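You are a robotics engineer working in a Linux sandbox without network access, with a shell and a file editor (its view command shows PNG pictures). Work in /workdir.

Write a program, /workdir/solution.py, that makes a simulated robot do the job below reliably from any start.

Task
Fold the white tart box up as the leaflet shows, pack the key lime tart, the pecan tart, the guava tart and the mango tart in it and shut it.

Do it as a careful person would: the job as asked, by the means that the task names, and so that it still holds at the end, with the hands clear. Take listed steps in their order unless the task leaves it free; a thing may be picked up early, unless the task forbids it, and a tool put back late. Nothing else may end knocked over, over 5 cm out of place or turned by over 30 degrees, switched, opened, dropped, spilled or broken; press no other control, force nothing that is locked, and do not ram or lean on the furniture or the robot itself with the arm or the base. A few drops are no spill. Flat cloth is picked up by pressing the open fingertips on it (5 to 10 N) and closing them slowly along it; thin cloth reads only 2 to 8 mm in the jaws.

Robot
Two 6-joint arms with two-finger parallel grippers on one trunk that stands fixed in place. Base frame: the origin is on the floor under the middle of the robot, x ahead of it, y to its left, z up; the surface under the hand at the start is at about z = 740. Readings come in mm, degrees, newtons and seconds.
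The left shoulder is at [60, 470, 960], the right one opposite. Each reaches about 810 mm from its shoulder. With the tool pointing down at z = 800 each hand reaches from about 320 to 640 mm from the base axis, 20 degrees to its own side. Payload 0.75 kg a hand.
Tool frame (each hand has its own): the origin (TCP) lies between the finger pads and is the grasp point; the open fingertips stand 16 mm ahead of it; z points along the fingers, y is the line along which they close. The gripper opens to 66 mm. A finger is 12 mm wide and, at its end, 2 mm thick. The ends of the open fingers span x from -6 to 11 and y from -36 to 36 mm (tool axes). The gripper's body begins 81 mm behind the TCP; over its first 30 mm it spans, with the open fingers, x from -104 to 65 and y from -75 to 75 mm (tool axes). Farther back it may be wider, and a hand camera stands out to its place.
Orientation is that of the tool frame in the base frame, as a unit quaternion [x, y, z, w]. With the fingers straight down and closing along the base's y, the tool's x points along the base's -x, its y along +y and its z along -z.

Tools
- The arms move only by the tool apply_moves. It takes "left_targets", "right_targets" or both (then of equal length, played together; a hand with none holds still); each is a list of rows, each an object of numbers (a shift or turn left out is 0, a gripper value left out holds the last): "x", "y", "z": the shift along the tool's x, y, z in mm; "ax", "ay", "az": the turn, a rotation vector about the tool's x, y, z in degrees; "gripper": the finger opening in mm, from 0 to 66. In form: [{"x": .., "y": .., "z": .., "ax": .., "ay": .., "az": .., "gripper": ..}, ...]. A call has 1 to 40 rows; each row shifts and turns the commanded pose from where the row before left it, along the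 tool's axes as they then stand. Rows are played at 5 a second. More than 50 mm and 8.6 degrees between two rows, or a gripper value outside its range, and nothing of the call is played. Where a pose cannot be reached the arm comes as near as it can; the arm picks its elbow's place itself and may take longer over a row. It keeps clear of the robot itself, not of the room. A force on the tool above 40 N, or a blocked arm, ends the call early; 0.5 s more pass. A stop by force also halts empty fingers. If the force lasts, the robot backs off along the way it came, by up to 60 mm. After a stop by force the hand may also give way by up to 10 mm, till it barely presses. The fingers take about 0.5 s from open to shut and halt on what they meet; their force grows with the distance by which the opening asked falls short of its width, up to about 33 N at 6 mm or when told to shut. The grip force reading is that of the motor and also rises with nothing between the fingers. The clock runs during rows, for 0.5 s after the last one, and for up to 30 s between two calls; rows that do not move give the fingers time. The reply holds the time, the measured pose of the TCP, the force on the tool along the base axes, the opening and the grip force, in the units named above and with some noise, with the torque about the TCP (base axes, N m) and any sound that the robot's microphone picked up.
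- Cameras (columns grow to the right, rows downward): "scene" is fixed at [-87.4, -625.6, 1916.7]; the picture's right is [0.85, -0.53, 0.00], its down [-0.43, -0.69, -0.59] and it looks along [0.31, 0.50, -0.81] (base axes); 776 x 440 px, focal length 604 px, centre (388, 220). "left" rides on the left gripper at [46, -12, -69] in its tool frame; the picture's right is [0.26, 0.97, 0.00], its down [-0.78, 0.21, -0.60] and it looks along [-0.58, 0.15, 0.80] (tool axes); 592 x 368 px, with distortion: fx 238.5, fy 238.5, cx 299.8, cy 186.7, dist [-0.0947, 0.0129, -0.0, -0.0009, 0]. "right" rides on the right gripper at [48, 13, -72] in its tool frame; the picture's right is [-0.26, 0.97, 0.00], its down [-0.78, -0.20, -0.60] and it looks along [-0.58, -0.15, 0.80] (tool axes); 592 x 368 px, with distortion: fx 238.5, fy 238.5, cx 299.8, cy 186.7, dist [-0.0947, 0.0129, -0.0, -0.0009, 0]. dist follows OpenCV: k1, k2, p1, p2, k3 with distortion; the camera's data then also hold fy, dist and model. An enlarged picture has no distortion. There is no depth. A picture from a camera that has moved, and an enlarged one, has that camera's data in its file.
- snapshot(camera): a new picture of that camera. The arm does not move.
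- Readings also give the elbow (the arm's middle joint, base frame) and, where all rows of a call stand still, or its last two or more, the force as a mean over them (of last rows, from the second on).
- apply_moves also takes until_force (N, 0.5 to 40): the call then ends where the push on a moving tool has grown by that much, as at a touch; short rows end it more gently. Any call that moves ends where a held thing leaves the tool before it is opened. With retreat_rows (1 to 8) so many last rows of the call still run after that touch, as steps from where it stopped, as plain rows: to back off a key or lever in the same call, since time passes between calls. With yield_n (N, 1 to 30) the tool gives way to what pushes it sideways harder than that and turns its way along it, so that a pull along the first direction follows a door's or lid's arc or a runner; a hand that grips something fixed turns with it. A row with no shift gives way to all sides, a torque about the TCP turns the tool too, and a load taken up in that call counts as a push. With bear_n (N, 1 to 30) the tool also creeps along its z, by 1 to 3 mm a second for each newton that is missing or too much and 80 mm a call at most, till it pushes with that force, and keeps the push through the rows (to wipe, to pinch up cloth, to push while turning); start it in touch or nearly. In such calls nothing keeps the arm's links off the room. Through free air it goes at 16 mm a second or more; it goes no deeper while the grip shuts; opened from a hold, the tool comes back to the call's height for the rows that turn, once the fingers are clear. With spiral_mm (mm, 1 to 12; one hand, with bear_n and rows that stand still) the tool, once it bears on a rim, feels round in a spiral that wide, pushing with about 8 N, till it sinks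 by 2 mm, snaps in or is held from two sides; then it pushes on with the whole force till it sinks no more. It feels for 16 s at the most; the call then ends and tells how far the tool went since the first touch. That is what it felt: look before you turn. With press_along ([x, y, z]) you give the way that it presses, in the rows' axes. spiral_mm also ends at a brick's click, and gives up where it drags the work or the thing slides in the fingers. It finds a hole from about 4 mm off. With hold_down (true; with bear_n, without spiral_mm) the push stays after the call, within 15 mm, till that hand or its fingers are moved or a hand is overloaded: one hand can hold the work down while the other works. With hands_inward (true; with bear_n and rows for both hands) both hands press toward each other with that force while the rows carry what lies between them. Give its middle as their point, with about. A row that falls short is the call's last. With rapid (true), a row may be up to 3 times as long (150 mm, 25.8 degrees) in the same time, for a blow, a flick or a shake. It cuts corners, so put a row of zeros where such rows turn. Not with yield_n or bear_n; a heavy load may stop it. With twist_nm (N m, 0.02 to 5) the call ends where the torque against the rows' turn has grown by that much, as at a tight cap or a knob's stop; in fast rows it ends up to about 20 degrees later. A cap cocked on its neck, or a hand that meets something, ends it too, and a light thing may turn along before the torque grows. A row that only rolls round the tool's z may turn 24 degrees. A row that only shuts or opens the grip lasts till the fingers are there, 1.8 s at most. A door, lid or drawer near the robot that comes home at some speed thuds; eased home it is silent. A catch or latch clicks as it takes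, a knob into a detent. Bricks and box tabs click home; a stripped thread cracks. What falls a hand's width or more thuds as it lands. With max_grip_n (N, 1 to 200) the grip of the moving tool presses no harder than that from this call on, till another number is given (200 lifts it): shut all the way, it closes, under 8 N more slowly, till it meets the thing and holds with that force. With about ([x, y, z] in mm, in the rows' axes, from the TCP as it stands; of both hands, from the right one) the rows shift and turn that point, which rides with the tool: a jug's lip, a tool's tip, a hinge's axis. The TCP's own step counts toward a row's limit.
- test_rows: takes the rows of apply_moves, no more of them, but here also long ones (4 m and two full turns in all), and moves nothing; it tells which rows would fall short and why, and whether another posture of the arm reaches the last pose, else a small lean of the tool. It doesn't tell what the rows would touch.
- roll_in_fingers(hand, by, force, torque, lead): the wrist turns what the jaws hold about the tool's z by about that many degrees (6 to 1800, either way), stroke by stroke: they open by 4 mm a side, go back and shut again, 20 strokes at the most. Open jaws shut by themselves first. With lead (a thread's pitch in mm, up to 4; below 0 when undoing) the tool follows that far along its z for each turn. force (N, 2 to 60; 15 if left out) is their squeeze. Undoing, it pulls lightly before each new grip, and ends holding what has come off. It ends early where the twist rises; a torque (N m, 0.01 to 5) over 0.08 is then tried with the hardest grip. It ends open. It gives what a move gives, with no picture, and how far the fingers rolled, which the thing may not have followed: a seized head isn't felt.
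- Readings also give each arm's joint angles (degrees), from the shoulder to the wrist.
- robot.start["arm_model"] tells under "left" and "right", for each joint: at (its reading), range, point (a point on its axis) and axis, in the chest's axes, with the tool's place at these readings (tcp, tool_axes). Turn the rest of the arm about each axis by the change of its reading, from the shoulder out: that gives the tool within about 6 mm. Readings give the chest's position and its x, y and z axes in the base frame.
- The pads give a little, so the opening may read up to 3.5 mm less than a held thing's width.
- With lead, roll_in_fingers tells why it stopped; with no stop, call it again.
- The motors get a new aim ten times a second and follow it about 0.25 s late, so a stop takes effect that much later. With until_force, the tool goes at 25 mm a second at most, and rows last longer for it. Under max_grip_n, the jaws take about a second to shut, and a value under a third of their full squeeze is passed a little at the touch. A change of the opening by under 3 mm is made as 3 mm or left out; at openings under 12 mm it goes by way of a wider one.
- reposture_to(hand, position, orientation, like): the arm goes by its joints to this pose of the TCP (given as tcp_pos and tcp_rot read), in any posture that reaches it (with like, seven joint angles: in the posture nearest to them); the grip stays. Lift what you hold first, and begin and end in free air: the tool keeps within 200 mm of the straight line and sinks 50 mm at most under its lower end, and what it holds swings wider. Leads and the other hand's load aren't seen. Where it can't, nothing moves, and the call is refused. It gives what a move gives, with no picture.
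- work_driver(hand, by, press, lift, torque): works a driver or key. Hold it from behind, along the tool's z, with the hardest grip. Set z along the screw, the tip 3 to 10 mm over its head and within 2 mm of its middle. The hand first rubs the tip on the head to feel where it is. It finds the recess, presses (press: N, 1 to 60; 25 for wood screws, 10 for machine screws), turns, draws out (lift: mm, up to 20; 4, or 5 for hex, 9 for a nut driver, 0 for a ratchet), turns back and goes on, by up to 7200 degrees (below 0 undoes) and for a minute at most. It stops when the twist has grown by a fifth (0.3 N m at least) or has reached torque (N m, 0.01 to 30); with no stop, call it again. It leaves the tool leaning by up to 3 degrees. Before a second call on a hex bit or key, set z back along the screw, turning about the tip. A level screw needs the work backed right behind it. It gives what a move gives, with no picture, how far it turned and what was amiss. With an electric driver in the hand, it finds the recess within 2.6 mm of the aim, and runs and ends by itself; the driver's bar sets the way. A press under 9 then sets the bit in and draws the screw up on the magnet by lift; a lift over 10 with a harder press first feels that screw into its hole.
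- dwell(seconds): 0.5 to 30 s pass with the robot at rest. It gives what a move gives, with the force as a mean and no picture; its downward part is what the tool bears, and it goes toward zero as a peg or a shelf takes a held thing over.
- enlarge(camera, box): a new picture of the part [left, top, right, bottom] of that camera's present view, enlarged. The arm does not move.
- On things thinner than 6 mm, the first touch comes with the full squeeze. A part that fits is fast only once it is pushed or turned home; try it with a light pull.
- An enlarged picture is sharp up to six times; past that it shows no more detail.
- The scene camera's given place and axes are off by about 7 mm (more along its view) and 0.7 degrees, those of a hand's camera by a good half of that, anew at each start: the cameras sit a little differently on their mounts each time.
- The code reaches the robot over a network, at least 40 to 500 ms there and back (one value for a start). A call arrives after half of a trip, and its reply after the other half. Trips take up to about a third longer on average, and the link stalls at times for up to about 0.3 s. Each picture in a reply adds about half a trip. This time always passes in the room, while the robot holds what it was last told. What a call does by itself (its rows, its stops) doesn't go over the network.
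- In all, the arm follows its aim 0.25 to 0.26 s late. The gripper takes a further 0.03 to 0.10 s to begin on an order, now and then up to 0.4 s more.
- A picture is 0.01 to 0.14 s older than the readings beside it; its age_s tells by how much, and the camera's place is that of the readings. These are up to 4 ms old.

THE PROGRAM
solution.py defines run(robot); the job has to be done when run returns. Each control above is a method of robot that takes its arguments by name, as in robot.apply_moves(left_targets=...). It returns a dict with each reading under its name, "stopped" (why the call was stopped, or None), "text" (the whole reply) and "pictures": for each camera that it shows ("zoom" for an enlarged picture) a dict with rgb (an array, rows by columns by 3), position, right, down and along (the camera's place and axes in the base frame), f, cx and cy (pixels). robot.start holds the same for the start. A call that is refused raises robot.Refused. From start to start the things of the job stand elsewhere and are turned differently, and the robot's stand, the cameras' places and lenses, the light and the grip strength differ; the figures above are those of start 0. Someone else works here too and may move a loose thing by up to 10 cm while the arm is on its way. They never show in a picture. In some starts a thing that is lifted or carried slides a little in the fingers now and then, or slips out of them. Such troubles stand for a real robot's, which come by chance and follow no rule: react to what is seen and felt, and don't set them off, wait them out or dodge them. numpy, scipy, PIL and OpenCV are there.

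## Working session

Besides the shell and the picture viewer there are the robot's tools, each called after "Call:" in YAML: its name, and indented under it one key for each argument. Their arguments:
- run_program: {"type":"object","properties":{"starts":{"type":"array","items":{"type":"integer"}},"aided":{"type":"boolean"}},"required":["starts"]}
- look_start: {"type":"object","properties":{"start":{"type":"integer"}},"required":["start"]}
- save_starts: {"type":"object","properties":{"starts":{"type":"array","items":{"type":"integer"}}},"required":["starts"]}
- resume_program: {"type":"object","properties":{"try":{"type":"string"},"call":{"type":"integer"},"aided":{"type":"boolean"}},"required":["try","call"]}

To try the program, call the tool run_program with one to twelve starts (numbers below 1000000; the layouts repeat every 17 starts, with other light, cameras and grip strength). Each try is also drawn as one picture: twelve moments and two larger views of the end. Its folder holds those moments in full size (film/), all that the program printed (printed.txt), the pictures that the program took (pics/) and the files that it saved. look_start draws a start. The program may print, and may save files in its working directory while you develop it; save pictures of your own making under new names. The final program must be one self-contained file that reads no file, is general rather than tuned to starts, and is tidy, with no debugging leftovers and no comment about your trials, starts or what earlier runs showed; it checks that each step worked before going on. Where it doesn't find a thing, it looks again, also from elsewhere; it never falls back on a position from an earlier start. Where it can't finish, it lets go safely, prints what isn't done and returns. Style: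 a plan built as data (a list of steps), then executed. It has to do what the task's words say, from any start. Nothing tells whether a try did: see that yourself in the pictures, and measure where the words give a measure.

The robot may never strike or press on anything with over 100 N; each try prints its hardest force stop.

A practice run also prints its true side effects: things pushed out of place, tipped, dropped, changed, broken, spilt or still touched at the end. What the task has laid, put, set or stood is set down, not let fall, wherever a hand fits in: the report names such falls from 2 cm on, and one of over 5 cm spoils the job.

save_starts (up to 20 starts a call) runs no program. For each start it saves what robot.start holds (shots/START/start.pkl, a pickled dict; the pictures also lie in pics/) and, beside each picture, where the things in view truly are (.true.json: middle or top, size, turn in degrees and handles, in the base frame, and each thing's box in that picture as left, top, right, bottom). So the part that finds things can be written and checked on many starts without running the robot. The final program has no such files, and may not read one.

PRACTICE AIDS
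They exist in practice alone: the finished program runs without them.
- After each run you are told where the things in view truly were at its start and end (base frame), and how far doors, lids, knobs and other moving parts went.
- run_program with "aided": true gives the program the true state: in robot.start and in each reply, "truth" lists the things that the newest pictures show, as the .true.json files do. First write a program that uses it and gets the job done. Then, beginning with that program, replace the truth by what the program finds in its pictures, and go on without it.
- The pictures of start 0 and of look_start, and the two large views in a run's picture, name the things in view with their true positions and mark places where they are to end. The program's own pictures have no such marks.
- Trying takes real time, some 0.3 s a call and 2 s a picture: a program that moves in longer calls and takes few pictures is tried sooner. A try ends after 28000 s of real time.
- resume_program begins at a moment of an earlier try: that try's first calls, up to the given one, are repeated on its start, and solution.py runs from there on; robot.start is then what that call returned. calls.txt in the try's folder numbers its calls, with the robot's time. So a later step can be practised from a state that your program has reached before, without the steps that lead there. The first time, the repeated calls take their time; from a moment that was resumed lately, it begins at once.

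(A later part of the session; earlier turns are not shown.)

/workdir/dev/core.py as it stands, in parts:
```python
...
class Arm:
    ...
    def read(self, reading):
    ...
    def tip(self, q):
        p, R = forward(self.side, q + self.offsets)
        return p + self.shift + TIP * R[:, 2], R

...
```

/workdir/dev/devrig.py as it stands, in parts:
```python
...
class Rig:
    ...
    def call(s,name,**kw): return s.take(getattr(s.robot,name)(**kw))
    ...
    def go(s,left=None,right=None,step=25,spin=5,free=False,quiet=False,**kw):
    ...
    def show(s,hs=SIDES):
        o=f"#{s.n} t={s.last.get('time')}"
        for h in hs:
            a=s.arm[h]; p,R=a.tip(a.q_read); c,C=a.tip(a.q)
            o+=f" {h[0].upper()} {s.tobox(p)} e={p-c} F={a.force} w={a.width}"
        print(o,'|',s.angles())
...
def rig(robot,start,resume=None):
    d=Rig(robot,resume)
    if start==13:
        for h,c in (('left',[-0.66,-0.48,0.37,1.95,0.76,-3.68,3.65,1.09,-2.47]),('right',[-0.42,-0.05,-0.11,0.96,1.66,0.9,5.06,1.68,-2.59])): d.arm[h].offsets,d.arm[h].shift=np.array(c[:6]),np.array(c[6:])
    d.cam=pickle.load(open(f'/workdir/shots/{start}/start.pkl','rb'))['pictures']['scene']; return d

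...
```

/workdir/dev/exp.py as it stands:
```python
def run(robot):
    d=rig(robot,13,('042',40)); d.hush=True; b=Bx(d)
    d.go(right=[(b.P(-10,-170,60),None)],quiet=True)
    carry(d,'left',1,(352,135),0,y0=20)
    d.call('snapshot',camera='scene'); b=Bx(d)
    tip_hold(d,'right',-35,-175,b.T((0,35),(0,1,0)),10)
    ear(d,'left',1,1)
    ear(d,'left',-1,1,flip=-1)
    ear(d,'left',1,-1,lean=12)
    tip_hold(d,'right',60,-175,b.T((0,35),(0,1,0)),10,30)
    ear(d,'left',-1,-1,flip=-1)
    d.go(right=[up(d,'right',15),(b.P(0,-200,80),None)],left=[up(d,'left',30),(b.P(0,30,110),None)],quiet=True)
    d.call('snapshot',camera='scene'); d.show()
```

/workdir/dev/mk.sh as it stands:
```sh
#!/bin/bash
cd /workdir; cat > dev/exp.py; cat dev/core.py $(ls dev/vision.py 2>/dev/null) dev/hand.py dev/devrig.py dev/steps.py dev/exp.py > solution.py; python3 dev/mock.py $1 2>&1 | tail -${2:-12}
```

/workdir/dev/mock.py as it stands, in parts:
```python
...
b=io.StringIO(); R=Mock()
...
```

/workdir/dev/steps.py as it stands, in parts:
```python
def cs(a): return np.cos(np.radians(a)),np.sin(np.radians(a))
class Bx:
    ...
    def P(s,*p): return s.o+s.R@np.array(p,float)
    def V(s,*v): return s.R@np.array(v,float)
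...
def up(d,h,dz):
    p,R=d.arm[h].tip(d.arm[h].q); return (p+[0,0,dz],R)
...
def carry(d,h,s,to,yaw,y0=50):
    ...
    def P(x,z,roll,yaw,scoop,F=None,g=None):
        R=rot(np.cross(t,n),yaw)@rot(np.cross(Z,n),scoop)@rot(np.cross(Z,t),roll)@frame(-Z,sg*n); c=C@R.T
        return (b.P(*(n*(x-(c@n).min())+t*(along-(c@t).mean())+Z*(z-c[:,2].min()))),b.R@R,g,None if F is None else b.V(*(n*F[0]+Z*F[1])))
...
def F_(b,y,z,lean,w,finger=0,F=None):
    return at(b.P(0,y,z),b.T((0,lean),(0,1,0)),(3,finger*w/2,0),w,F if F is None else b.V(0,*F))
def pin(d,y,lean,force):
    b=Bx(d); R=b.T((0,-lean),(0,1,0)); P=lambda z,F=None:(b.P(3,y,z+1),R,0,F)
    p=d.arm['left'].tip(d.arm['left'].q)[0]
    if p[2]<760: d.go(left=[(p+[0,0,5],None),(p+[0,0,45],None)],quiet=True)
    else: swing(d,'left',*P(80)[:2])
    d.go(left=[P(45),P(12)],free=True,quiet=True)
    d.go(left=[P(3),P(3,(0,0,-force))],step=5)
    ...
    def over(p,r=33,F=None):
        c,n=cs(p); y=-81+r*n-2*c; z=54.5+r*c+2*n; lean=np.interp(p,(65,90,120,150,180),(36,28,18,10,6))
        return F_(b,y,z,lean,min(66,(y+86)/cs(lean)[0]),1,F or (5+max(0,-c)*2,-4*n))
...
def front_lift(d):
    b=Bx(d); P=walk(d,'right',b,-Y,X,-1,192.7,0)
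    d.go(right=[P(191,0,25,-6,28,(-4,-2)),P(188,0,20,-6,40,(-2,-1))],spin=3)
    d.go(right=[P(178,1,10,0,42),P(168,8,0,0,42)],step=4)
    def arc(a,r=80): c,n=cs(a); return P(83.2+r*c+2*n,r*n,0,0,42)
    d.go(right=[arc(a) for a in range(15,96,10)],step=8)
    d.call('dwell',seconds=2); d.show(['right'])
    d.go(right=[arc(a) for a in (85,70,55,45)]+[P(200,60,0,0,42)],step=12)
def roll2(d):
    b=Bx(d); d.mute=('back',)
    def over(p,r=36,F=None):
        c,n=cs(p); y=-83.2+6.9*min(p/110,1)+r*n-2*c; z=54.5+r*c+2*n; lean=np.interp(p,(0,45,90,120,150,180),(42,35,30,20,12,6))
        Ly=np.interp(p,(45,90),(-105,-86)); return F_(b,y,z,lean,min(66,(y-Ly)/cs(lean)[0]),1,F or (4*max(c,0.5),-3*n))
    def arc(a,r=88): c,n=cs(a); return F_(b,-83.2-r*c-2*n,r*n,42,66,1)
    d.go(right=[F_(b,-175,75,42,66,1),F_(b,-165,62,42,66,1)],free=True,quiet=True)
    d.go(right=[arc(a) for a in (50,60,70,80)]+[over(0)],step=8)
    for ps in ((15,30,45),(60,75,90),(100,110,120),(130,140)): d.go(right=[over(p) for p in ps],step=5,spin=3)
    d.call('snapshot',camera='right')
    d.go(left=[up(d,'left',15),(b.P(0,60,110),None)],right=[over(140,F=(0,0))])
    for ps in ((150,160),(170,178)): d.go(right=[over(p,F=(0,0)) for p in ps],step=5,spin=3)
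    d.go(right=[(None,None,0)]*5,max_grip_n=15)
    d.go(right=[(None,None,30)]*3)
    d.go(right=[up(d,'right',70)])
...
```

Call:
resume_program:
  try: "042_start13"
  call: 40
  aided: true

```text
start 13: the program ran to its end; ended at 232 s after 42 calls; force stops 0; side effects: none; picture: runs/043_start13/film.png
truly, at the start (base frame, mm): white tart box middle [410.0, 72.0, 741.0], turned -7.0 degrees; key lime tart middle [544.0, -239.0, 754.0], turned 113.0 degrees; white tart box inside top [410.0, 74.0, 743.0], turned -7.0 degrees; pecan tart middle [511.0, -164.0, 754.0], turned 138.0 degrees; guava tart middle [469.0, -272.0, 754.0], turned 163.0 degrees; mango tart middle [436.0, -196.0, 754.0], turned -172.0 degrees; small baking tin middle [490.0, -218.0, 744.0], turned 113.0 degrees; white tart box left side middle [292.0, 87.0, 741.0], turned to 0.0 degrees (shut 90.0, open 0.0); white tart box left front ear middle [279.0, -20.0, 741.0], turned to -0.0 degrees (shut 90.0, open 0.0); white tart box left back ear middle [306.0, 194.0, 741.0], turned to 0.0 degrees (shut 90.0, open 0.0); white tart box inner wall middle [389.0, -94.0, 741.0], turned to -0.0 degrees (shut 90.0, open 0.0); white tart box front wall middle [396.0, -35.0, 741.0], turned to -0.0 degrees (shut 90.0, open 0.0); white tart box wall top middle [392.0, -65.0, 741.0], turned to -0.0 degrees (shut 90.0, open 0.0); white tart box back wall middle [423.0, 180.0, 741.0], turned to -0.0 degrees (shut 90.0, open 0.0); white tart box left lid wing middle [330.0, 299.0, 741.0], turned to 0.0 degrees (shut 90.0, open 0.0); white tart box right front ear middle [513.0, -49.0, 741.0], turned to -0.0 degrees (shut 90.0, open 0.0)
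truly, at the end (base frame, mm): white tart box middle [349.0, 132.0, 742.0], turned 1.0 degrees; key lime tart middle [544.0, -239.0, 754.0], turned 113.0 degrees; white tart box inside top [349.0, 134.0, 743.0], turned 1.0 degrees; pecan tart middle [511.0, -164.0, 754.0], turned 138.0 degrees; guava tart middle [469.0, -272.0, 754.0], turned 163.0 degrees; mango tart middle [436.0, -196.0, 754.0], turned -172.0 degrees; white tart box inner wall middle [351.0, -36.0, 742.0], turned to 0.1 degrees (shut 90.0, open 0.0); white tart box wall top middle [351.0, -6.0, 742.0], turned to 0.1 degrees (shut 90.0, open 0.0); white tart box right back ear middle [410.0, 212.0, 769.0], turned to 89.0 degrees (shut 90.0, open 0.0); white tart box left back ear middle [285.0, 210.0, 769.0], turned to 89.0 degrees (shut 90.0, open 0.0); white tart box right side middle [441.0, 133.0, 768.0], turned to 88.5 degrees (shut 90.0, open 0.0); white tart box front wall middle [350.0, 24.0, 742.0], turned to -0.3 degrees (shut 90.0, open 0.0); white tart box left side middle [257.0, 131.0, 768.0], turned to 88.4 degrees (shut 90.0, open 0.0); white tart box back wall middle [347.0, 240.0, 742.0], turned to 0.0 degrees (shut 90.0, open 0.0); white tart box right front ear middle [413.0, 53.0, 769.0], turned to 86.7 degrees (shut 90.0, open 0.0); white tart box left front ear middle [287.0, 53.0, 769.0], turned to 89.3 degrees (shut 90.0, open 0.0)
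truly, parts that move: white tart box left side turns from 90 (shut) to 0 (open) degrees: 0 at the start, 0 to 159.6 on the way, 88.4 at the end; white tart box left front ear turns from 90 (shut) to 0 (open) degrees: -0 at the start, -73.9 to 153.4 on the way, 89.3 at the end; white tart box left back ear turns from 90 (shut) to 0 (open) degrees: 0 at the start, -73.9 to 152.9 on the way, 89 at the end; white tart box inner wall turns from 90 (shut) to 0 (open) degrees: -0 at the start, -0 to 0.5 on the way, 0.1 at the end; white tart box front wall turns from 90 (shut) to 0 (open) degrees: -0 at the start, -0.7 to 0.6 on the way, -0.3 at the end; white tart box wall top turns from 90 (shut) to 0 (open) degrees: -0 at the start, -0.1 to 0.2 on the way, 0.1 at the end; white tart box back wall turns from 90 (shut) to 0 (open) degrees: -0 at the start, -1.2 to 0.1 on the way, 0 at the end; white tart box left lid wing turns from 90 (shut) to 0 (open) degrees: 0 at the start, 0 to 0.2 on the way, 0.2 at the end
#54 t=144.4 L [74.6 41.5 33.4] e=[-0.1  1.  -1.4] F=[-6.5  6.   1.7] w=2.1 | box 352,132,1 0 t0 ls=92.4 lfe=-39.8 rfe=-32.9 rbe=153.1 rs=89.0
#61 t=169.4 L [-71.2  35.2  34.3] e=[-0.2  0.1 -0.6] F=[ 3.1 -4.5 -0.4] w=2.1 | box 352,132,1 0 t0 ls=88.2 lfe=-39.8 lbe=152.9 iw=0.4 fw=-0.7 rfe=-32.9 rbe=89.0 rs=89.2
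#68 t=194.4 L [ 73.7 -47.3  32.9] e=[-0.7 -2.3 -1.9] F=[  9.1 -11.1   1.5] w=2.7 | box 351,132,1 1 t0 ls=88.6 lfe=-39.8 lbe=89.0 rfe=148.2 rbe=89.0 rs=86.9
#78 t=223.7 L [-71.7 -39.5  32.6] e=[-0.2  0.1 -2.2] F=[ 3.4 -5.2 -4.7] w=2.1 | box 349,133,2 1 t1 ls=88.2 lfe=153.4 lbe=89.0 iw=0.5 bw=-1.2 rfe=86.7 rbe=89.0 rs=88.5
#82 t=None L [  2.9  29.7 109.6] e=[-0.8  1.2 -0.4] F=[ 6.8 -6.  -1.6] w=20.2 R [   1.5 -201.    80.1] e=[-0.3  0.5  0.1] F=[ 4.6  4.4 -4.1] w=0.0 | box 349,132,1 1 t0 ls=88.4 lfe=89.3 lbe=89.0 fw=-0.3 rfe=86.7 rbe=89.0 rs=88.5
```

```bash
cd /workdir; python3 - <<'E'
s=open('dev/steps.py').read()
s=s.replace("(b.P(0,60,110),None)],right=[over(140,F=(0,0))])\n    for ps in ((150,160),(170,178)): d.go(right=[over(p,F=(0,0)) for p in ps],step=5,spin=3)\n    d.go(right=[(None,None,0)]*5,max_grip_n=15)","(b.P(0,60,110),None)])\n    for ps in ((150,160),(170,178)): d.go(right=[over(p,F=(0,-3)) for p in ps],step=5,spin=3)\n    d.go(right=[(None,None,0,(0,0,-3))]*5,max_grip_n=15)")
open('dev/steps.py','w').write(s)
E
dev/mk.sh <<'E'
def run(robot):
    d=rig(robot,13,('043',82)); d.mute=('back',); d.hush=True
    pin(d,25,28,22)
    front_lift(d); d.show(['right']); d.hush=False
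    roll2(d)
    d.call('snapshot',camera='right')
E
```

```text
mock ok 54 s
```

Call:
resume_program:
  try: "043_start13"
  call: 82
  aided: true

```text
start 13: the program ran to its end; ended at 294 s after 27 calls; force stops 0; side effects: tart box front is still touched; tart box inner is still touched; picture: runs/044_start13/film.png
truly, at the start (base frame, mm): white tart box middle [410.0, 72.0, 741.0], turned -7.0 degrees; key lime tart middle [544.0, -239.0, 754.0], turned 113.0 degrees; white tart box inside top [410.0, 74.0, 743.0], turned -7.0 degrees; pecan tart middle [511.0, -164.0, 754.0], turned 138.0 degrees; guava tart middle [469.0, -272.0, 754.0], turned 163.0 degrees; mango tart middle [436.0, -196.0, 754.0], turned -172.0 degrees; small baking tin middle [490.0, -218.0, 744.0], turned 113.0 degrees; white tart box left side middle [292.0, 87.0, 741.0], turned to 0.0 degrees (shut 90.0, open 0.0); white tart box left front ear middle [279.0, -20.0, 741.0], turned to -0.0 degrees (shut 90.0, open 0.0); white tart box left back ear middle [306.0, 194.0, 741.0], turned to 0.0 degrees (shut 90.0, open 0.0); white tart box inner wall middle [389.0, -94.0, 741.0], turned to -0.0 degrees (shut 90.0, open 0.0); white tart box front wall middle [396.0, -35.0, 741.0], turned to -0.0 degrees (shut 90.0, open 0.0); white tart box wall top middle [392.0, -65.0, 741.0], turned to -0.0 degrees (shut 90.0, open 0.0); white tart box back wall middle [423.0, 180.0, 741.0], turned to -0.0 degrees (shut 90.0, open 0.0); white tart box left lid wing middle [330.0, 299.0, 741.0], turned to 0.0 degrees (shut 90.0, open 0.0); white tart box right front ear middle [513.0, -49.0, 741.0], turned to -0.0 degrees (shut 90.0, open 0.0)
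truly, at the end (base frame, mm): white tart box middle [350.0, 117.0, 798.0], turned 2.0 degrees; key lime tart middle [544.0, -239.0, 754.0], turned 113.0 degrees; white tart box inside top [350.0, 119.0, 799.0], turned 2.0 degrees; pecan tart middle [511.0, -164.0, 754.0], turned 138.0 degrees; guava tart middle [469.0, -272.0, 754.0], turned 163.0 degrees; mango tart middle [436.0, -196.0, 754.0], turned -172.0 degrees; white tart box wall top middle [352.0, 49.0, 866.0], turned to 88.8 degrees (shut 90.0, open 0.0); white tart box front wall middle [353.0, 42.0, 840.0], turned to 87.9 degrees (shut 90.0, open 0.0); white tart box inner wall middle [352.0, 65.0, 842.0], turned to 53.1 degrees (shut 90.0, open 0.0); white tart box right front ear middle [415.0, 47.0, 839.0], turned to 89.5 degrees (shut 90.0, open 0.0); white tart box left front ear middle [290.0, 44.0, 839.0], turned to 89.5 degrees (shut 90.0, open 0.0); white tart box right back ear middle [410.0, 202.0, 808.0], turned to 88.6 degrees (shut 90.0, open 0.0); white tart box left back ear middle [286.0, 198.0, 808.0], turned to 88.6 degrees (shut 90.0, open 0.0); white tart box back wall middle [347.0, 223.0, 777.0], turned to 1.2 degrees (shut 90.0, open 0.0); white tart box right side middle [442.0, 125.0, 824.0], turned to 90.0 degrees (shut 90.0, open 0.0); white tart box left side middle [259.0, 120.0, 824.0], turned to 90.1 degrees (shut 90.0, open 0.0)
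truly, parts that move: white tart box left side turns from 90 (shut) to 0 (open) degrees: 0 at the start, 0 to 92.6 on the way, 90.1 at the end; white tart box left front ear turns from 90 (shut) to 0 (open) degrees: -0 at the start, -39.8 to 153.4 on the way, 89.5 at the end; white tart box left back ear turns from 90 (shut) to 0 (open) degrees: 0 at the start, -39.8 to 152.9 on the way, 88.6 at the end; white tart box inner wall turns from 90 (shut) to 0 (open) degrees: -0 at the start, -0 to 66 on the way, 53.1 at the end; white tart box front wall turns from 90 (shut) to 0 (open) degrees: -0 at the start, -0.7 to 90.5 on the way, 87.9 at the end; white tart box wall top turns from 90 (shut) to 0 (open) degrees: -0 at the start, -0.1 to 98.4 on the way, 88.8 at the end; white tart box back wall turns from 90 (shut) to 0 (open) degrees: -0 at the start, -1.2 to 1.5 on the way, 1.2 at the end; white tart box left lid wing turns from 90 (shut) to 0 (open) degrees: 0 at the start, 0 to 0.2 on the way, 0.2 at the end
#94 t=264.6 R [  3.2 -54.5 100.9] e=[ 0.7 -1.3 -0.9] F=[-4.3 -7.8  1.5] w=65.9 | box 350,130,0 1 t0 ls=88.4 lfe=89.6 iw=4.2 fw=90.0 wt=5.1 rfe=89.6 rs=88.3
#95 t=268.0 R [   3.4 -173.6   82. ] e=[ 0.6  1.2 -0.1] F=[ 4.9  5.7 -3.4] w=65.9 | box 350,130,0 1 t0 ls=88.4 lfe=89.3 iw=1.4 fw=47.7 wt=1.4 rfe=86.7 rs=88.3
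#97 t=273.7 R [  0.3 -93.9  83.1] e=[-2.7  1.2  1.5] F=[-5.4 -7.5  2.2] w=26.6 | box 350,130,0 1 t0 ls=88.4 lfe=89.5 iw=2.2 fw=88.2 wt=2.9 rfe=89.5 rs=88.1
#98 t=275.8 R [  1.9 -79.2  68. ] e=[-1.1  1.4  3.6] F=[-5.  -8.6  5.4] w=59.5 | box 350,130,0 1 t0 ls=88.4 lfe=90.1 iw=13.1 fw=90.5 wt=29.4 rfe=90.1 rs=88.1
#99 t=277.9 R [  1.9 -65.2  43.6] e=[-1.1 -1.6 -0.1] F=[ -6.4 -10.2   5.1] w=51.0 | box 350,130,0 1 t0 ls=88.5 lfe=90.0 iw=12.6 fw=90.5 wt=75.6 rfe=90.0 rs=88.5
#100 t=280.1 R [  2.  -63.7  33.9] e=[-1.   1.1  3.2] F=[ -6.2 -10.4   5.4] w=45.2 | box 350,130,0 1 t0 ls=90.0 lfe=90.1 iw=12.0 fw=90.5 wt=97.0 rfe=90.1 rs=90.0
#101 t=281.5 R [  2.4 -65.1  30.9] e=[-0.6  3.5  7.2] F=[ -7.2 -11.8   7.8] w=35.8 | box 350,130,0 1 t0 ls=90.0 lfe=90.0 iw=25.0 fw=90.5 wt=98.4 rfe=90.0 rs=90.0
#103 t=285.0 L [  0.5  59.8 108. ] e=[ 0.5 -0.2 -2. ] F=[ 5.7 -4.2 -3.9] w=0.1 | box 350,130,0 1 t0 ls=90.0 lfe=90.0 iw=25.5 fw=90.5 wt=98.3 rfe=90.0 rs=90.0
STOP stopped in row 2 (right hand): the held thing left the tool; the commanded pose is now the measured one []
#104 t=286.8 R [  2.4 -71.4  20. ] e=[0. 0. 0.] F=[ 0.5 -1.   0.4] w=23.2 | box 350,129,0 1 t0 ls=90.1 lfe=89.9 iw=58.2 fw=90.4 wt=97.6 rfe=89.9 rs=90.0
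#105 t=288.4 R [  2.4 -72.4  24.5] e=[0.  3.3 6.7] F=[ -7.1 -11.6   2.4] w=19.3 | box 351,127,3 1 t1 ls=90.1 lfe=89.6 iw=65.3 fw=88.9 wt=95.3 rfe=89.6 rs=90.0
#106 t=290.4 R [  1.9 -72.6  24. ] e=[0.7 3.5 6.1] F=[-0.1 -0.2  2.8] w=19.5 | box 351,127,2 1 t1 ls=90.1 lfe=89.6 iw=66.0 fw=88.9 wt=94.7 rfe=89.6 rs=90.0
#107 t=291.9 R [  1.9 -69.4  24.7] e=[0.8 3.4 6.8] F=[-0.6 -1.8  0.8] w=28.4 | box 351,124,1 1 t0 ls=90.1 lfe=89.5 iw=56.2 fw=88.2 wt=90.2 rfe=89.5 rs=90.0
#108 t=293.6 R [  1.8 -63.5  96.1] e=[-0.   3.   8.2] F=[-0.5 -0.4 -5.2] w=28.4 | box 350,117,56 2 t11 ls=90.1 lfe=89.5 iw=53.3 fw=87.9 wt=88.9 rfe=89.5 rs=90.0
```

```bash
cd /workdir; cat >> dev/steps.py <<'E'
def latch(d):
    b=Bx(d); d.mute=('back',)
    def W(y,z,lean,w=None): return F_(b,y,z,lean,(y+86)/cs(lean)[0],1,(0,-3))[:2]+((y+86)/cs(lean)[0] if w is None else w,b.V(0,0,-3))
    d.go(right=[W(-53,21,10),W(-57,15,7),W(-61,12,4),W(-66,11,2,10),W(-70,11,2,0)]+[W(-70,11,2,0)]*5,step=4,spin=3,max_grip_n=200)
    d.go(right=[W(-73,11,2,0)]*5)
    d.call('snapshot',camera='right')
    d.go(right=[W(-73,11,2,60)]*4)
    d.go(right=[up(d,'right',70)])
E
dev/mk.sh <<'E'
def run(robot):
    d=rig(robot,13,('044',103)); latch(d)
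    d.call('snapshot',camera='right')
E
```

```text
mock ok 8 s
```

Call:
resume_program:
  try: "044_start13"
  call: 103
  aided: true

```text
start 13: the program ran to its end; ended at 295 s after 6 calls; force stops 0; side effects: none; picture: runs/045_start13/film.png
truly, at the start (base frame, mm): white tart box middle [410.0, 72.0, 741.0], turned -7.0 degrees; key lime tart middle [544.0, -239.0, 754.0], turned 113.0 degrees; white tart box inside top [410.0, 74.0, 743.0], turned -7.0 degrees; pecan tart middle [511.0, -164.0, 754.0], turned 138.0 degrees; guava tart middle [469.0, -272.0, 754.0], turned 163.0 degrees; mango tart middle [436.0, -196.0, 754.0], turned -172.0 degrees; small baking tin middle [490.0, -218.0, 744.0], turned 113.0 degrees; white tart box left side middle [292.0, 87.0, 741.0], turned to 0.0 degrees (shut 90.0, open 0.0); white tart box left front ear middle [279.0, -20.0, 741.0], turned to -0.0 degrees (shut 90.0, open 0.0); white tart box left back ear middle [306.0, 194.0, 741.0], turned to 0.0 degrees (shut 90.0, open 0.0); white tart box inner wall middle [389.0, -94.0, 741.0], turned to -0.0 degrees (shut 90.0, open 0.0); white tart box front wall middle [396.0, -35.0, 741.0], turned to -0.0 degrees (shut 90.0, open 0.0); white tart box wall top middle [392.0, -65.0, 741.0], turned to -0.0 degrees (shut 90.0, open 0.0); white tart box back wall middle [423.0, 180.0, 741.0], turned to -0.0 degrees (shut 90.0, open 0.0); white tart box left lid wing middle [330.0, 299.0, 741.0], turned to 0.0 degrees (shut 90.0, open 0.0); white tart box right front ear middle [513.0, -49.0, 741.0], turned to -0.0 degrees (shut 90.0, open 0.0)
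truly, at the end (base frame, mm): white tart box middle [350.0, 129.0, 742.0], turned 1.0 degrees; key lime tart middle [544.0, -239.0, 754.0], turned 113.0 degrees; white tart box inside top [350.0, 131.0, 743.0], turned 1.0 degrees; pecan tart middle [511.0, -164.0, 754.0], turned 138.0 degrees; guava tart middle [469.0, -272.0, 754.0], turned 163.0 degrees; mango tart middle [436.0, -196.0, 754.0], turned -172.0 degrees; white tart box inner wall middle [352.0, 39.0, 805.0], turned to 36.6 degrees (shut 90.0, open 0.0); white tart box wall top middle [352.0, 16.0, 787.0], turned to 56.7 degrees (shut 90.0, open 0.0); white tart box front wall middle [352.0, 31.0, 763.0], turned to 52.1 degrees (shut 90.0, open 0.0); white tart box right front ear middle [414.0, 51.0, 768.0], turned to 87.4 degrees (shut 90.0, open 0.0); white tart box left front ear middle [289.0, 49.0, 768.0], turned to 89.0 degrees (shut 90.0, open 0.0); white tart box left back ear middle [286.0, 207.0, 768.0], turned to 88.6 degrees (shut 90.0, open 0.0); white tart box right back ear middle [411.0, 209.0, 768.0], turned to 88.6 degrees (shut 90.0, open 0.0); white tart box back wall middle [348.0, 238.0, 742.0], turned to 0.0 degrees (shut 90.0, open 0.0); white tart box right side middle [442.0, 131.0, 768.0], turned to 90.0 degrees (shut 90.0, open 0.0); white tart box left side middle [259.0, 128.0, 768.0], turned to 90.1 degrees (shut 90.0, open 0.0)
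truly, parts that move: white tart box left side turns from 90 (shut) to 0 (open) degrees: 0 at the start, 0 to 90.1 on the way, 90.1 at the end; white tart box left front ear turns from 90 (shut) to 0 (open) degrees: -0 at the start, -0 to 90.1 on the way, 89 at the end; white tart box left back ear turns from 90 (shut) to 0 (open) degrees: 0 at the start, 0 to 89 on the way, 88.6 at the end; white tart box inner wall turns from 90 (shut) to 0 (open) degrees: -0 at the start, -0 to 68.8 on the way, 36.6 at the end; white tart box front wall turns from 90 (shut) to 0 (open) degrees: -0 at the start, -0.3 to 90.5 on the way, 52.1 at the end; white tart box wall top turns from 90 (shut) to 0 (open) degrees: -0 at the start, -0 to 98.4 on the way, 56.7 at the end; white tart box back wall turns from 90 (shut) to 0 (open) degrees: -0 at the start, -0 to 0.1 on the way, 0 at the end; white tart box left lid wing turns from 90 (shut) to 0 (open) degrees: 0 at the start, 0 to 0 on the way, 0 at the end
#104 t=288.4 R [  2.7 -70.9  13.4] e=[-0.7  2.4  2.6] F=[ 5.8 11.6 -0.4] w=22.3 | box 350,126,1 1 t0 ls=90.1 lfe=89.6 iw=65.5 fw=88.9 wt=95.1 rfe=89.6 rs=90.0
#105 t=290.2 R [  2.3 -71.6  13.2] e=[-1.2  1.2  2.4] F=[ 6.2 13.1 -0.2] w=21.7 | box 349,123,1 1 t0 ls=90.1 lfe=89.6 iw=68.4 fw=88.9 wt=93.0 rfe=89.6 rs=90.0
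#107 t=292.7 R [  2.8 -76.6   8.3] e=[-0.5 -2.8 -2.5] F=[ 7.3 13.5 -2.1] w=59.6 | box 350,125,1 1 t0 ls=90.1 lfe=89.0 iw=36.6 fw=57.4 wt=56.9 rfe=87.7 rs=90.0
#108 t=294.2 R [  4.3 -79.5  82. ] e=[ 1.9 -0.7  1.3] F=[ 5.1  6.7 -2.8] w=59.5 | box 350,129,1 1 t0 ls=90.1 lfe=89.0 iw=36.6 fw=52.1 wt=56.7 rfe=87.4 rs=90.0
```

```bash
cd /workdir; cat >> dev/steps.py <<'E'
def roll3(d):
    b=Bx(d); d.mute=('back',)
    def over(p,r=36,F=None):
        c,n=cs(p); y=-83.2+6.9*min(p/110,1)+r*n-2*c; z=54.5+r*c+2*n; lean=np.interp(p,(0,45,90,120,150,180),(42,35,30,20,12,6))
        Ly=np.interp(p,(45,90),(-105,-86)); return F_(b,y,z,lean,min(66,(y-Ly)/cs(lean)[0]),1,F or (4*max(c,0.5),-3*n))
    def arc(a,r=88): c,n=cs(a); return F_(b,-83.2-r*c-2*n,r*n,42,66,1)
    d.go(right=[F_(b,-175,75,42,66,1),F_(b,-165,62,42,66,1)],free=True,quiet=True)
    d.go(right=[arc(a) for a in (50,60,70,80)]+[over(0)],step=8)
    d.go(right=[over(p) for p in (15,30,45,60,75,90,100,110)],step=5,spin=3)
    W=lambda y,z,lean,w,F:F_(b,y,z,lean,w,1,F)
    d.go(right=[over(p) for p in (120,130,140)]+[W(-53,21,9,33,(-2,-3)),W(-57,15,4,32,(-5,-3)),W(-60,12,0,32,(-8,0))],step=4,spin=3)
    d.go(right=[W(-66,12,-2,32,(-11,1)),W(-74,12,-3,32,(-11,1))],step=3)
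    d.go(right=[W(-74,12,-3,32,(-16,1))]*3,step=3)
    d.go(right=[W(-74,12,-3,32,(0,0)),W(-65,12,-3,32,(0,0))],step=3)
    d.go(right=[up(d,'right',70)])
E
dev/mk.sh <<'E'
def run(robot):
    d=rig(robot,13,('043',82)); d.mute=('back',); d.hush=True; b=Bx(d)
    d.go(right=[(b.P(0,-250,80),None)])
    carry(d,'left',-1,(335,100),0,y0=0); d.call('snapshot',camera='scene'); d.go(left=[up(d,'left',20)])
    pin(d,35,35,24)
    front_lift(d); d.show(['right']); d.hush=False
    roll3(d)
    d.call('snapshot',camera='right')
E
```

```text
mock ok 66 s
```

Call:
resume_program:
  try: "043_start13"
  call: 82
  aided: true

```text
start 13: the program ran to its end; ended at 308 s after 29 calls; force stops 1, the hardest at 40 N; side effects: none; picture: runs/046_start13/film.png
truly, at the start (base frame, mm): white tart box middle [410.0, 72.0, 741.0], turned -7.0 degrees; key lime tart middle [544.0, -239.0, 754.0], turned 113.0 degrees; white tart box inside top [410.0, 74.0, 743.0], turned -7.0 degrees; pecan tart middle [511.0, -164.0, 754.0], turned 138.0 degrees; guava tart middle [469.0, -272.0, 754.0], turned 163.0 degrees; mango tart middle [436.0, -196.0, 754.0], turned -172.0 degrees; small baking tin middle [490.0, -218.0, 744.0], turned 113.0 degrees; white tart box left side middle [292.0, 87.0, 741.0], turned to 0.0 degrees (shut 90.0, open 0.0); white tart box left front ear middle [279.0, -20.0, 741.0], turned to -0.0 degrees (shut 90.0, open 0.0); white tart box left back ear middle [306.0, 194.0, 741.0], turned to 0.0 degrees (shut 90.0, open 0.0); white tart box inner wall middle [389.0, -94.0, 741.0], turned to -0.0 degrees (shut 90.0, open 0.0); white tart box front wall middle [396.0, -35.0, 741.0], turned to -0.0 degrees (shut 90.0,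 open 0.0); white tart box wall top middle [392.0, -65.0, 741.0], turned to -0.0 degrees (shut 90.0, open 0.0); white tart box back wall middle [423.0, 180.0, 741.0], turned to -0.0 degrees (shut 90.0, open 0.0); white tart box left lid wing middle [330.0, 299.0, 741.0], turned to 0.0 degrees (shut 90.0, open 0.0); white tart box right front ear middle [513.0, -49.0, 741.0], turned to -0.0 degrees (shut 90.0, open 0.0)
truly, at the end (base frame, mm): white tart box middle [333.0, 100.0, 742.0], turned 0.0 degrees; key lime tart middle [544.0, -239.0, 754.0], turned 113.0 degrees; white tart box inside top [333.0, 102.0, 743.0], turned 0.0 degrees; pecan tart middle [511.0, -164.0, 754.0], turned 138.0 degrees; guava tart middle [469.0, -272.0, 754.0], turned 163.0 degrees; mango tart middle [436.0, -196.0, 754.0], turned -172.0 degrees; white tart box back wall middle [332.0, 209.0, 742.0], turned to -0.0 degrees (shut 90.0, open 0.0); white tart box inner wall middle [333.0, 8.0, 807.0], turned to 32.5 degrees (shut 90.0, open 0.0); white tart box right back ear middle [395.0, 179.0, 768.0], turned to 88.4 degrees (shut 90.0, open 0.0); white tart box left back ear middle [270.0, 179.0, 768.0], turned to 88.4 degrees (shut 90.0, open 0.0); white tart box wall top middle [333.0, -13.0, 787.0], turned to 55.2 degrees (shut 90.0, open 0.0); white tart box front wall middle [333.0, 2.0, 762.0], turned to 51.7 degrees (shut 90.0, open 0.0); white tart box right front ear middle [395.0, 21.0, 768.0], turned to 87.3 degrees (shut 90.0, open 0.0); white tart box right side middle [424.0, 101.0, 768.0], turned to 90.0 degrees (shut 90.0, open 0.0); white tart box left front ear middle [271.0, 21.0, 768.0], turned to 89.3 degrees (shut 90.0, open 0.0); white tart box left side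 middle [241.0, 100.0, 768.0], turned to 90.0 degrees (shut 90.0, open 0.0)
truly, parts that move: white tart box left side turns from 90 (shut) to 0 (open) degrees: 0 at the start, 0 to 90 on the way, 90 at the end; white tart box left front ear turns from 90 (shut) to 0 (open) degrees: -0 at the start, -0 to 90 on the way, 89.3 at the end; white tart box left back ear turns from 90 (shut) to 0 (open) degrees: 0 at the start, 0 to 89 on the way, 88.4 at the end; white tart box inner wall turns from 90 (shut) to 0 (open) degrees: -0 at the start, -0 to 62.6 on the way, 32.5 at the end; white tart box front wall turns from 90 (shut) to 0 (open) degrees: -0 at the start, -0.3 to 90.5 on the way, 51.7 at the end; white tart box wall top turns from 90 (shut) to 0 (open) degrees: -0 at the start, -0 to 96.8 on the way, 55.2 at the end; white tart box back wall turns from 90 (shut) to 0 (open) degrees: -0 at the start, -0.1 to 0.2 on the way, -0 at the end; white tart box left lid wing turns from 90 (shut) to 0 (open) degrees: 0 at the start, 0 to 0 on the way, 0 at the end
#101 t=282.4 R [  4.3 -54.5 100.8] e=[ 1.6 -0.5 -0.9] F=[-4.5 -8.1  1.5] w=65.9 | box 336,113,0 1 t0 ls=89.9 lfe=89.6 iw=4.1 fw=90.0 wt=5.1 rfe=89.6 rs=88.3
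#102 t=286.1 R [   4.9 -175.7   82.5] e=[1.9 0.  0.4] F=[ 4.3  5.7 -4. ] w=65.9 | box 336,113,0 1 t0 ls=89.9 lfe=89.3 iw=1.4 fw=47.6 wt=1.4 rfe=86.7 rs=88.3
#104 t=291.6 R [  1.2 -92.   83.4] e=[-1.9  3.   1.8] F=[-3.4 -7.2  1.3] w=26.7 | box 336,113,0 1 t0 ls=89.9 lfe=89.6 iw=2.3 fw=89.3 wt=3.0 rfe=89.6 rs=88.1
#105 t=295.8 R [  3.5 -61.6  35.1] e=[0.5 2.3 0.6] F=[-5.2 -8.9  4.6] w=48.9 | box 336,113,0 1 t0 ls=89.9 lfe=90.0 iw=11.5 fw=90.5 wt=92.5 rfe=90.0 rs=89.5
#106 t=298.9 R [  4.3 -75.7  13.6] e=[1.8 0.3 1.6] F=[-7.8 -5.5  4.4] w=32.5 | box 336,113,0 1 t0 ls=90.0 lfe=89.6 iw=62.6 fw=89.2 wt=96.8 rfe=89.6 rs=90.0
STOP stopped in row 4 (left hand): the force on the tool passed its limit at 40 N (the readings are from after the stop); the commanded pose is now the measured one []
#107 t=300.6 R [  4.3 -74.3  14.9] e=[0. 0. 0.] F=[2.  3.1 1.6] w=31.8 | box 336,111,0 1 t0 ls=90.0 lfe=89.5 iw=62.1 fw=88.8 wt=96.4 rfe=89.5 rs=90.0
#108 t=302.9 R [ 10.2 -68.8  19.5] e=[ 18.1 -15.5   6.7] F=[ 5.4 11.3 -1.1] w=31.8 | box 344,76,0 3 t0 ls=90.0 lfe=89.5 iw=54.2 fw=88.6 wt=95.7 rfe=89.5 rs=90.0
#109 t=305.4 R [  9.4 -68.2  21.3] e=[3.6 1.5 8.5] F=[ -6.8 -14.    1.5] w=32.1 | box 333,101,1 0 t0 ls=90.0 lfe=89.5 iw=52.0 fw=88.5 wt=95.0 rfe=89.5 rs=90.0
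#110 t=307.2 R [  8.1 -67.2  92.9] e=[ 1.4  1.5 10. ] F=[-0.8 -1.2 -3.7] w=31.5 | box 333,100,1 0 t0 ls=90.0 lfe=89.3 iw=32.5 fw=51.7 wt=55.2 rfe=87.3 rs=90.0
```

```bash
cd /workdir; cat >> dev/steps.py <<'E'
def latch(d,dy=-70,L=-10,down=7):
    b=Bx(d); d.mute=('back',)
    def W(y,z,lean,w,s=0,F=(0,-3)): return F_(b,y+s,z,lean,w,1,F)
    d.go(right=[W(-53,21,10,33),W(-56,16,6,30,dy/3),W(-57,13,0,30,dy*2/3),W(-57,12,L,35,dy)],step=8,spin=3,max_grip_n=200)
    d.go(right=[W(-57,12,L,35,dy,(0,-down))])
    p,R=d.arm['right'].tip(d.arm['right'].q); p=p+b.V(0,-8,0)
    d.go(right=[(p,R,0,(0,0,-down))]*8)
    d.call('snapshot',camera='right')
    d.go(right=[(p,R,40,(0,0,0))]*4)
    d.go(right=[up(d,'right',70)])
E
dev/mk.sh <<'E'
def run(robot):
    d=rig(robot,13,('044',103)); latch(d)
    d.call('snapshot',camera='right')
E
```

```text
mock ok 10 s
```

Call:
resume_program:
  try: "044_start13"
  call: 103
  aided: true

```text
start 13: the program ran to its end; ended at 298 s after 7 calls; force stops 0; side effects: none; picture: runs/047_start13/film.png
truly, at the start (base frame, mm): white tart box middle [410.0, 72.0, 741.0], turned -7.0 degrees; key lime tart middle [544.0, -239.0, 754.0], turned 113.0 degrees; white tart box inside top [410.0, 74.0, 743.0], turned -7.0 degrees; pecan tart middle [511.0, -164.0, 754.0], turned 138.0 degrees; guava tart middle [469.0, -272.0, 754.0], turned 163.0 degrees; mango tart middle [436.0, -196.0, 754.0], turned -172.0 degrees; small baking tin middle [490.0, -218.0, 744.0], turned 113.0 degrees; white tart box left side middle [292.0, 87.0, 741.0], turned to 0.0 degrees (shut 90.0, open 0.0); white tart box left front ear middle [279.0, -20.0, 741.0], turned to -0.0 degrees (shut 90.0, open 0.0); white tart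 box left back ear middle [306.0, 194.0, 741.0], turned to 0.0 degrees (shut 90.0, open 0.0); white tart box inner wall middle [389.0, -94.0, 741.0], turned to -0.0 degrees (shut 90.0, open 0.0); white tart box front wall middle [396.0, -35.0, 741.0], turned to -0.0 degrees (shut 90.0, open 0.0); white tart box wall top middle [392.0, -65.0, 741.0], turned to -0.0 degrees (shut 90.0, open 0.0); white tart box back wall middle [423.0, 180.0, 741.0], turned to -0.0 degrees (shut 90.0, open 0.0); white tart box left lid wing middle [330.0, 299.0, 741.0], turned to 0.0 degrees (shut 90.0, open 0.0); white tart box right front ear middle [513.0, -49.0, 741.0], turned to -0.0 degrees (shut 90.0, open 0.0)
truly, at the end (base frame, mm): white tart box middle [350.0, 54.0, 742.0], turned 1.0 degrees; key lime tart middle [544.0, -239.0, 754.0], turned 113.0 degrees; white tart box inside top [350.0, 56.0, 743.0], turned 1.0 degrees; pecan tart middle [511.0, -164.0, 754.0], turned 138.0 degrees; guava tart middle [469.0, -272.0, 754.0], turned 163.0 degrees; mango tart middle [436.0, -196.0, 754.0], turned -172.0 degrees; white tart box wall top middle [351.0, -24.0, 796.0], turned to 69.8 degrees (shut 90.0, open 0.0); white tart box inner wall middle [351.0, -21.0, 771.0], turned to 108.6 degrees (shut 90.0, open 0.0); white tart box front wall middle [351.0, -28.0, 768.0], turned to 89.8 degrees (shut 90.0, open 0.0); white tart box back wall middle [347.0, 162.0, 742.0], turned to -0.1 degrees (shut 90.0, open 0.0); white tart box right back ear middle [410.0, 134.0, 768.0], turned to 88.4 degrees (shut 90.0, open 0.0); white tart box left back ear middle [286.0, 132.0, 768.0], turned to 88.4 degrees (shut 90.0, open 0.0); white tart box right side middle [441.0, 56.0,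 768.0], turned to 90.0 degrees (shut 90.0, open 0.0); white tart box lid middle [345.0, 265.0, 741.0], turned to 0.1 degrees (shut 90.0, open 0.0); white tart box left side middle [258.0, 52.0, 768.0], turned to 90.0 degrees (shut 90.0, open 0.0); white tart box right lid wing middle [452.0, 271.0, 742.0], turned to 0.0 degrees (shut 90.0, open 0.0)
truly, parts that move: white tart box left side turns from 90 (shut) to 0 (open) degrees: 0 at the start, 0 to 90.1 on the way, 90 at the end; white tart box left front ear turns from 90 (shut) to 0 (open) degrees: -0 at the start, -0 to -0 on the way, -0 at the end; white tart box left back ear turns from 90 (shut) to 0 (open) degrees: 0 at the start, 0 to 88.9 on the way, 88.4 at the end; white tart box inner wall turns from 90 (shut) to 0 (open) degrees: -0 at the start, -0 to 109.2 on the way, 108.6 at the end; white tart box front wall turns from 90 (shut) to 0 (open) degrees: -0 at the start, -0 to 90.5 on the way, 89.8 at the end; white tart box wall top turns from 90 (shut) to 0 (open) degrees: -0 at the start, -0 to 98.3 on the way, 69.8 at the end; white tart box back wall turns from 90 (shut) to 0 (open) degrees: -0 at the start, -0.1 to 3.2 on the way, -0.1 at the end; white tart box left lid wing turns from 90 (shut) to 0 (open) degrees: 0 at the start, 0 to 0 on the way, 0 at the end
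#104 t=289.2 R [  2.5 -68.8  12.5] e=[-1.7 -1.3 -2.6] F=[ -7.  -11.2   2.8] w=34.3 | box 350,53,0 1 t0 ls=90.1 iw=55.5 fw=90.5 wt=97.8 rs=90.0
#105 t=290.5 R [  1.9 -69.1   9.2] e=[-2.1 -2.3 -5.9] F=[-2.8 -5.8  6.2] w=34.0 | box 350,53,0 1 t0 ls=90.1 iw=58.2 fw=90.5 wt=97.8 rs=90.0
#106 t=293.0 R [  1.6 -78.8  11.3] e=[-2.3 -2.1 -3.7] F=[2.9 5.6 0.3] w=9.0 | box 350,55,5 1 t3 ls=90.0 iw=109.2 fw=90.4 wt=70.9 rs=90.0
#108 t=295.4 R [  2.6 -79.2  12.8] e=[-1.3 -3.2 -2.2] F=[-0.3 -0.5 -3.4] w=39.8 | box 350,54,1 1 t0 ls=90.0 iw=108.6 fw=89.8 wt=69.8 rs=90.0
#109 t=296.9 R [  4.9 -77.1  84.2] e=[ 0.9 -1.  -0.9] F=[-0.4 -1.5 -3.5] w=39.8 | box 350,54,1 1 t0 ls=90.0 iw=108.6 fw=89.8 wt=69.8 rs=90.0
```

```bash
cd /workdir; dev/mk.sh <<'E'
def run(robot):
    d=rig(robot,13,('047',110)); b=Bx(d); d.mute=('back',)
    P=lambda z,w,F=None,L=0:F_(b,-79.5,z,L,w,0,F)
    d.go(right=[P(75,36),P(24,36)],free=True)
    d.go(right=[P(24,0)]*6,max_grip_n=10)
    for f in (8,16,22): d.go(right=[P(24,0,(0,-f))]*3)
    d.go(right=[P(20,0,(0,0))]*2); d.go(right=[P(20,30)]*3+[P(75,30)])
    d.go(right=[P(75,0)]*3+[P(60,0),P(57,0)],step=6)
    for f in (8,16,22): d.go(right=[P(57,0,(0,-f))]*3)
    d.go(right=[P(57,0),F_(b,-30,110,10,0)]); d.go(right=[F_(b,-30,110,10,66)]*3)
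    d.call('snapshot',camera='right')
E
```

```text
mock ok 24 s
```

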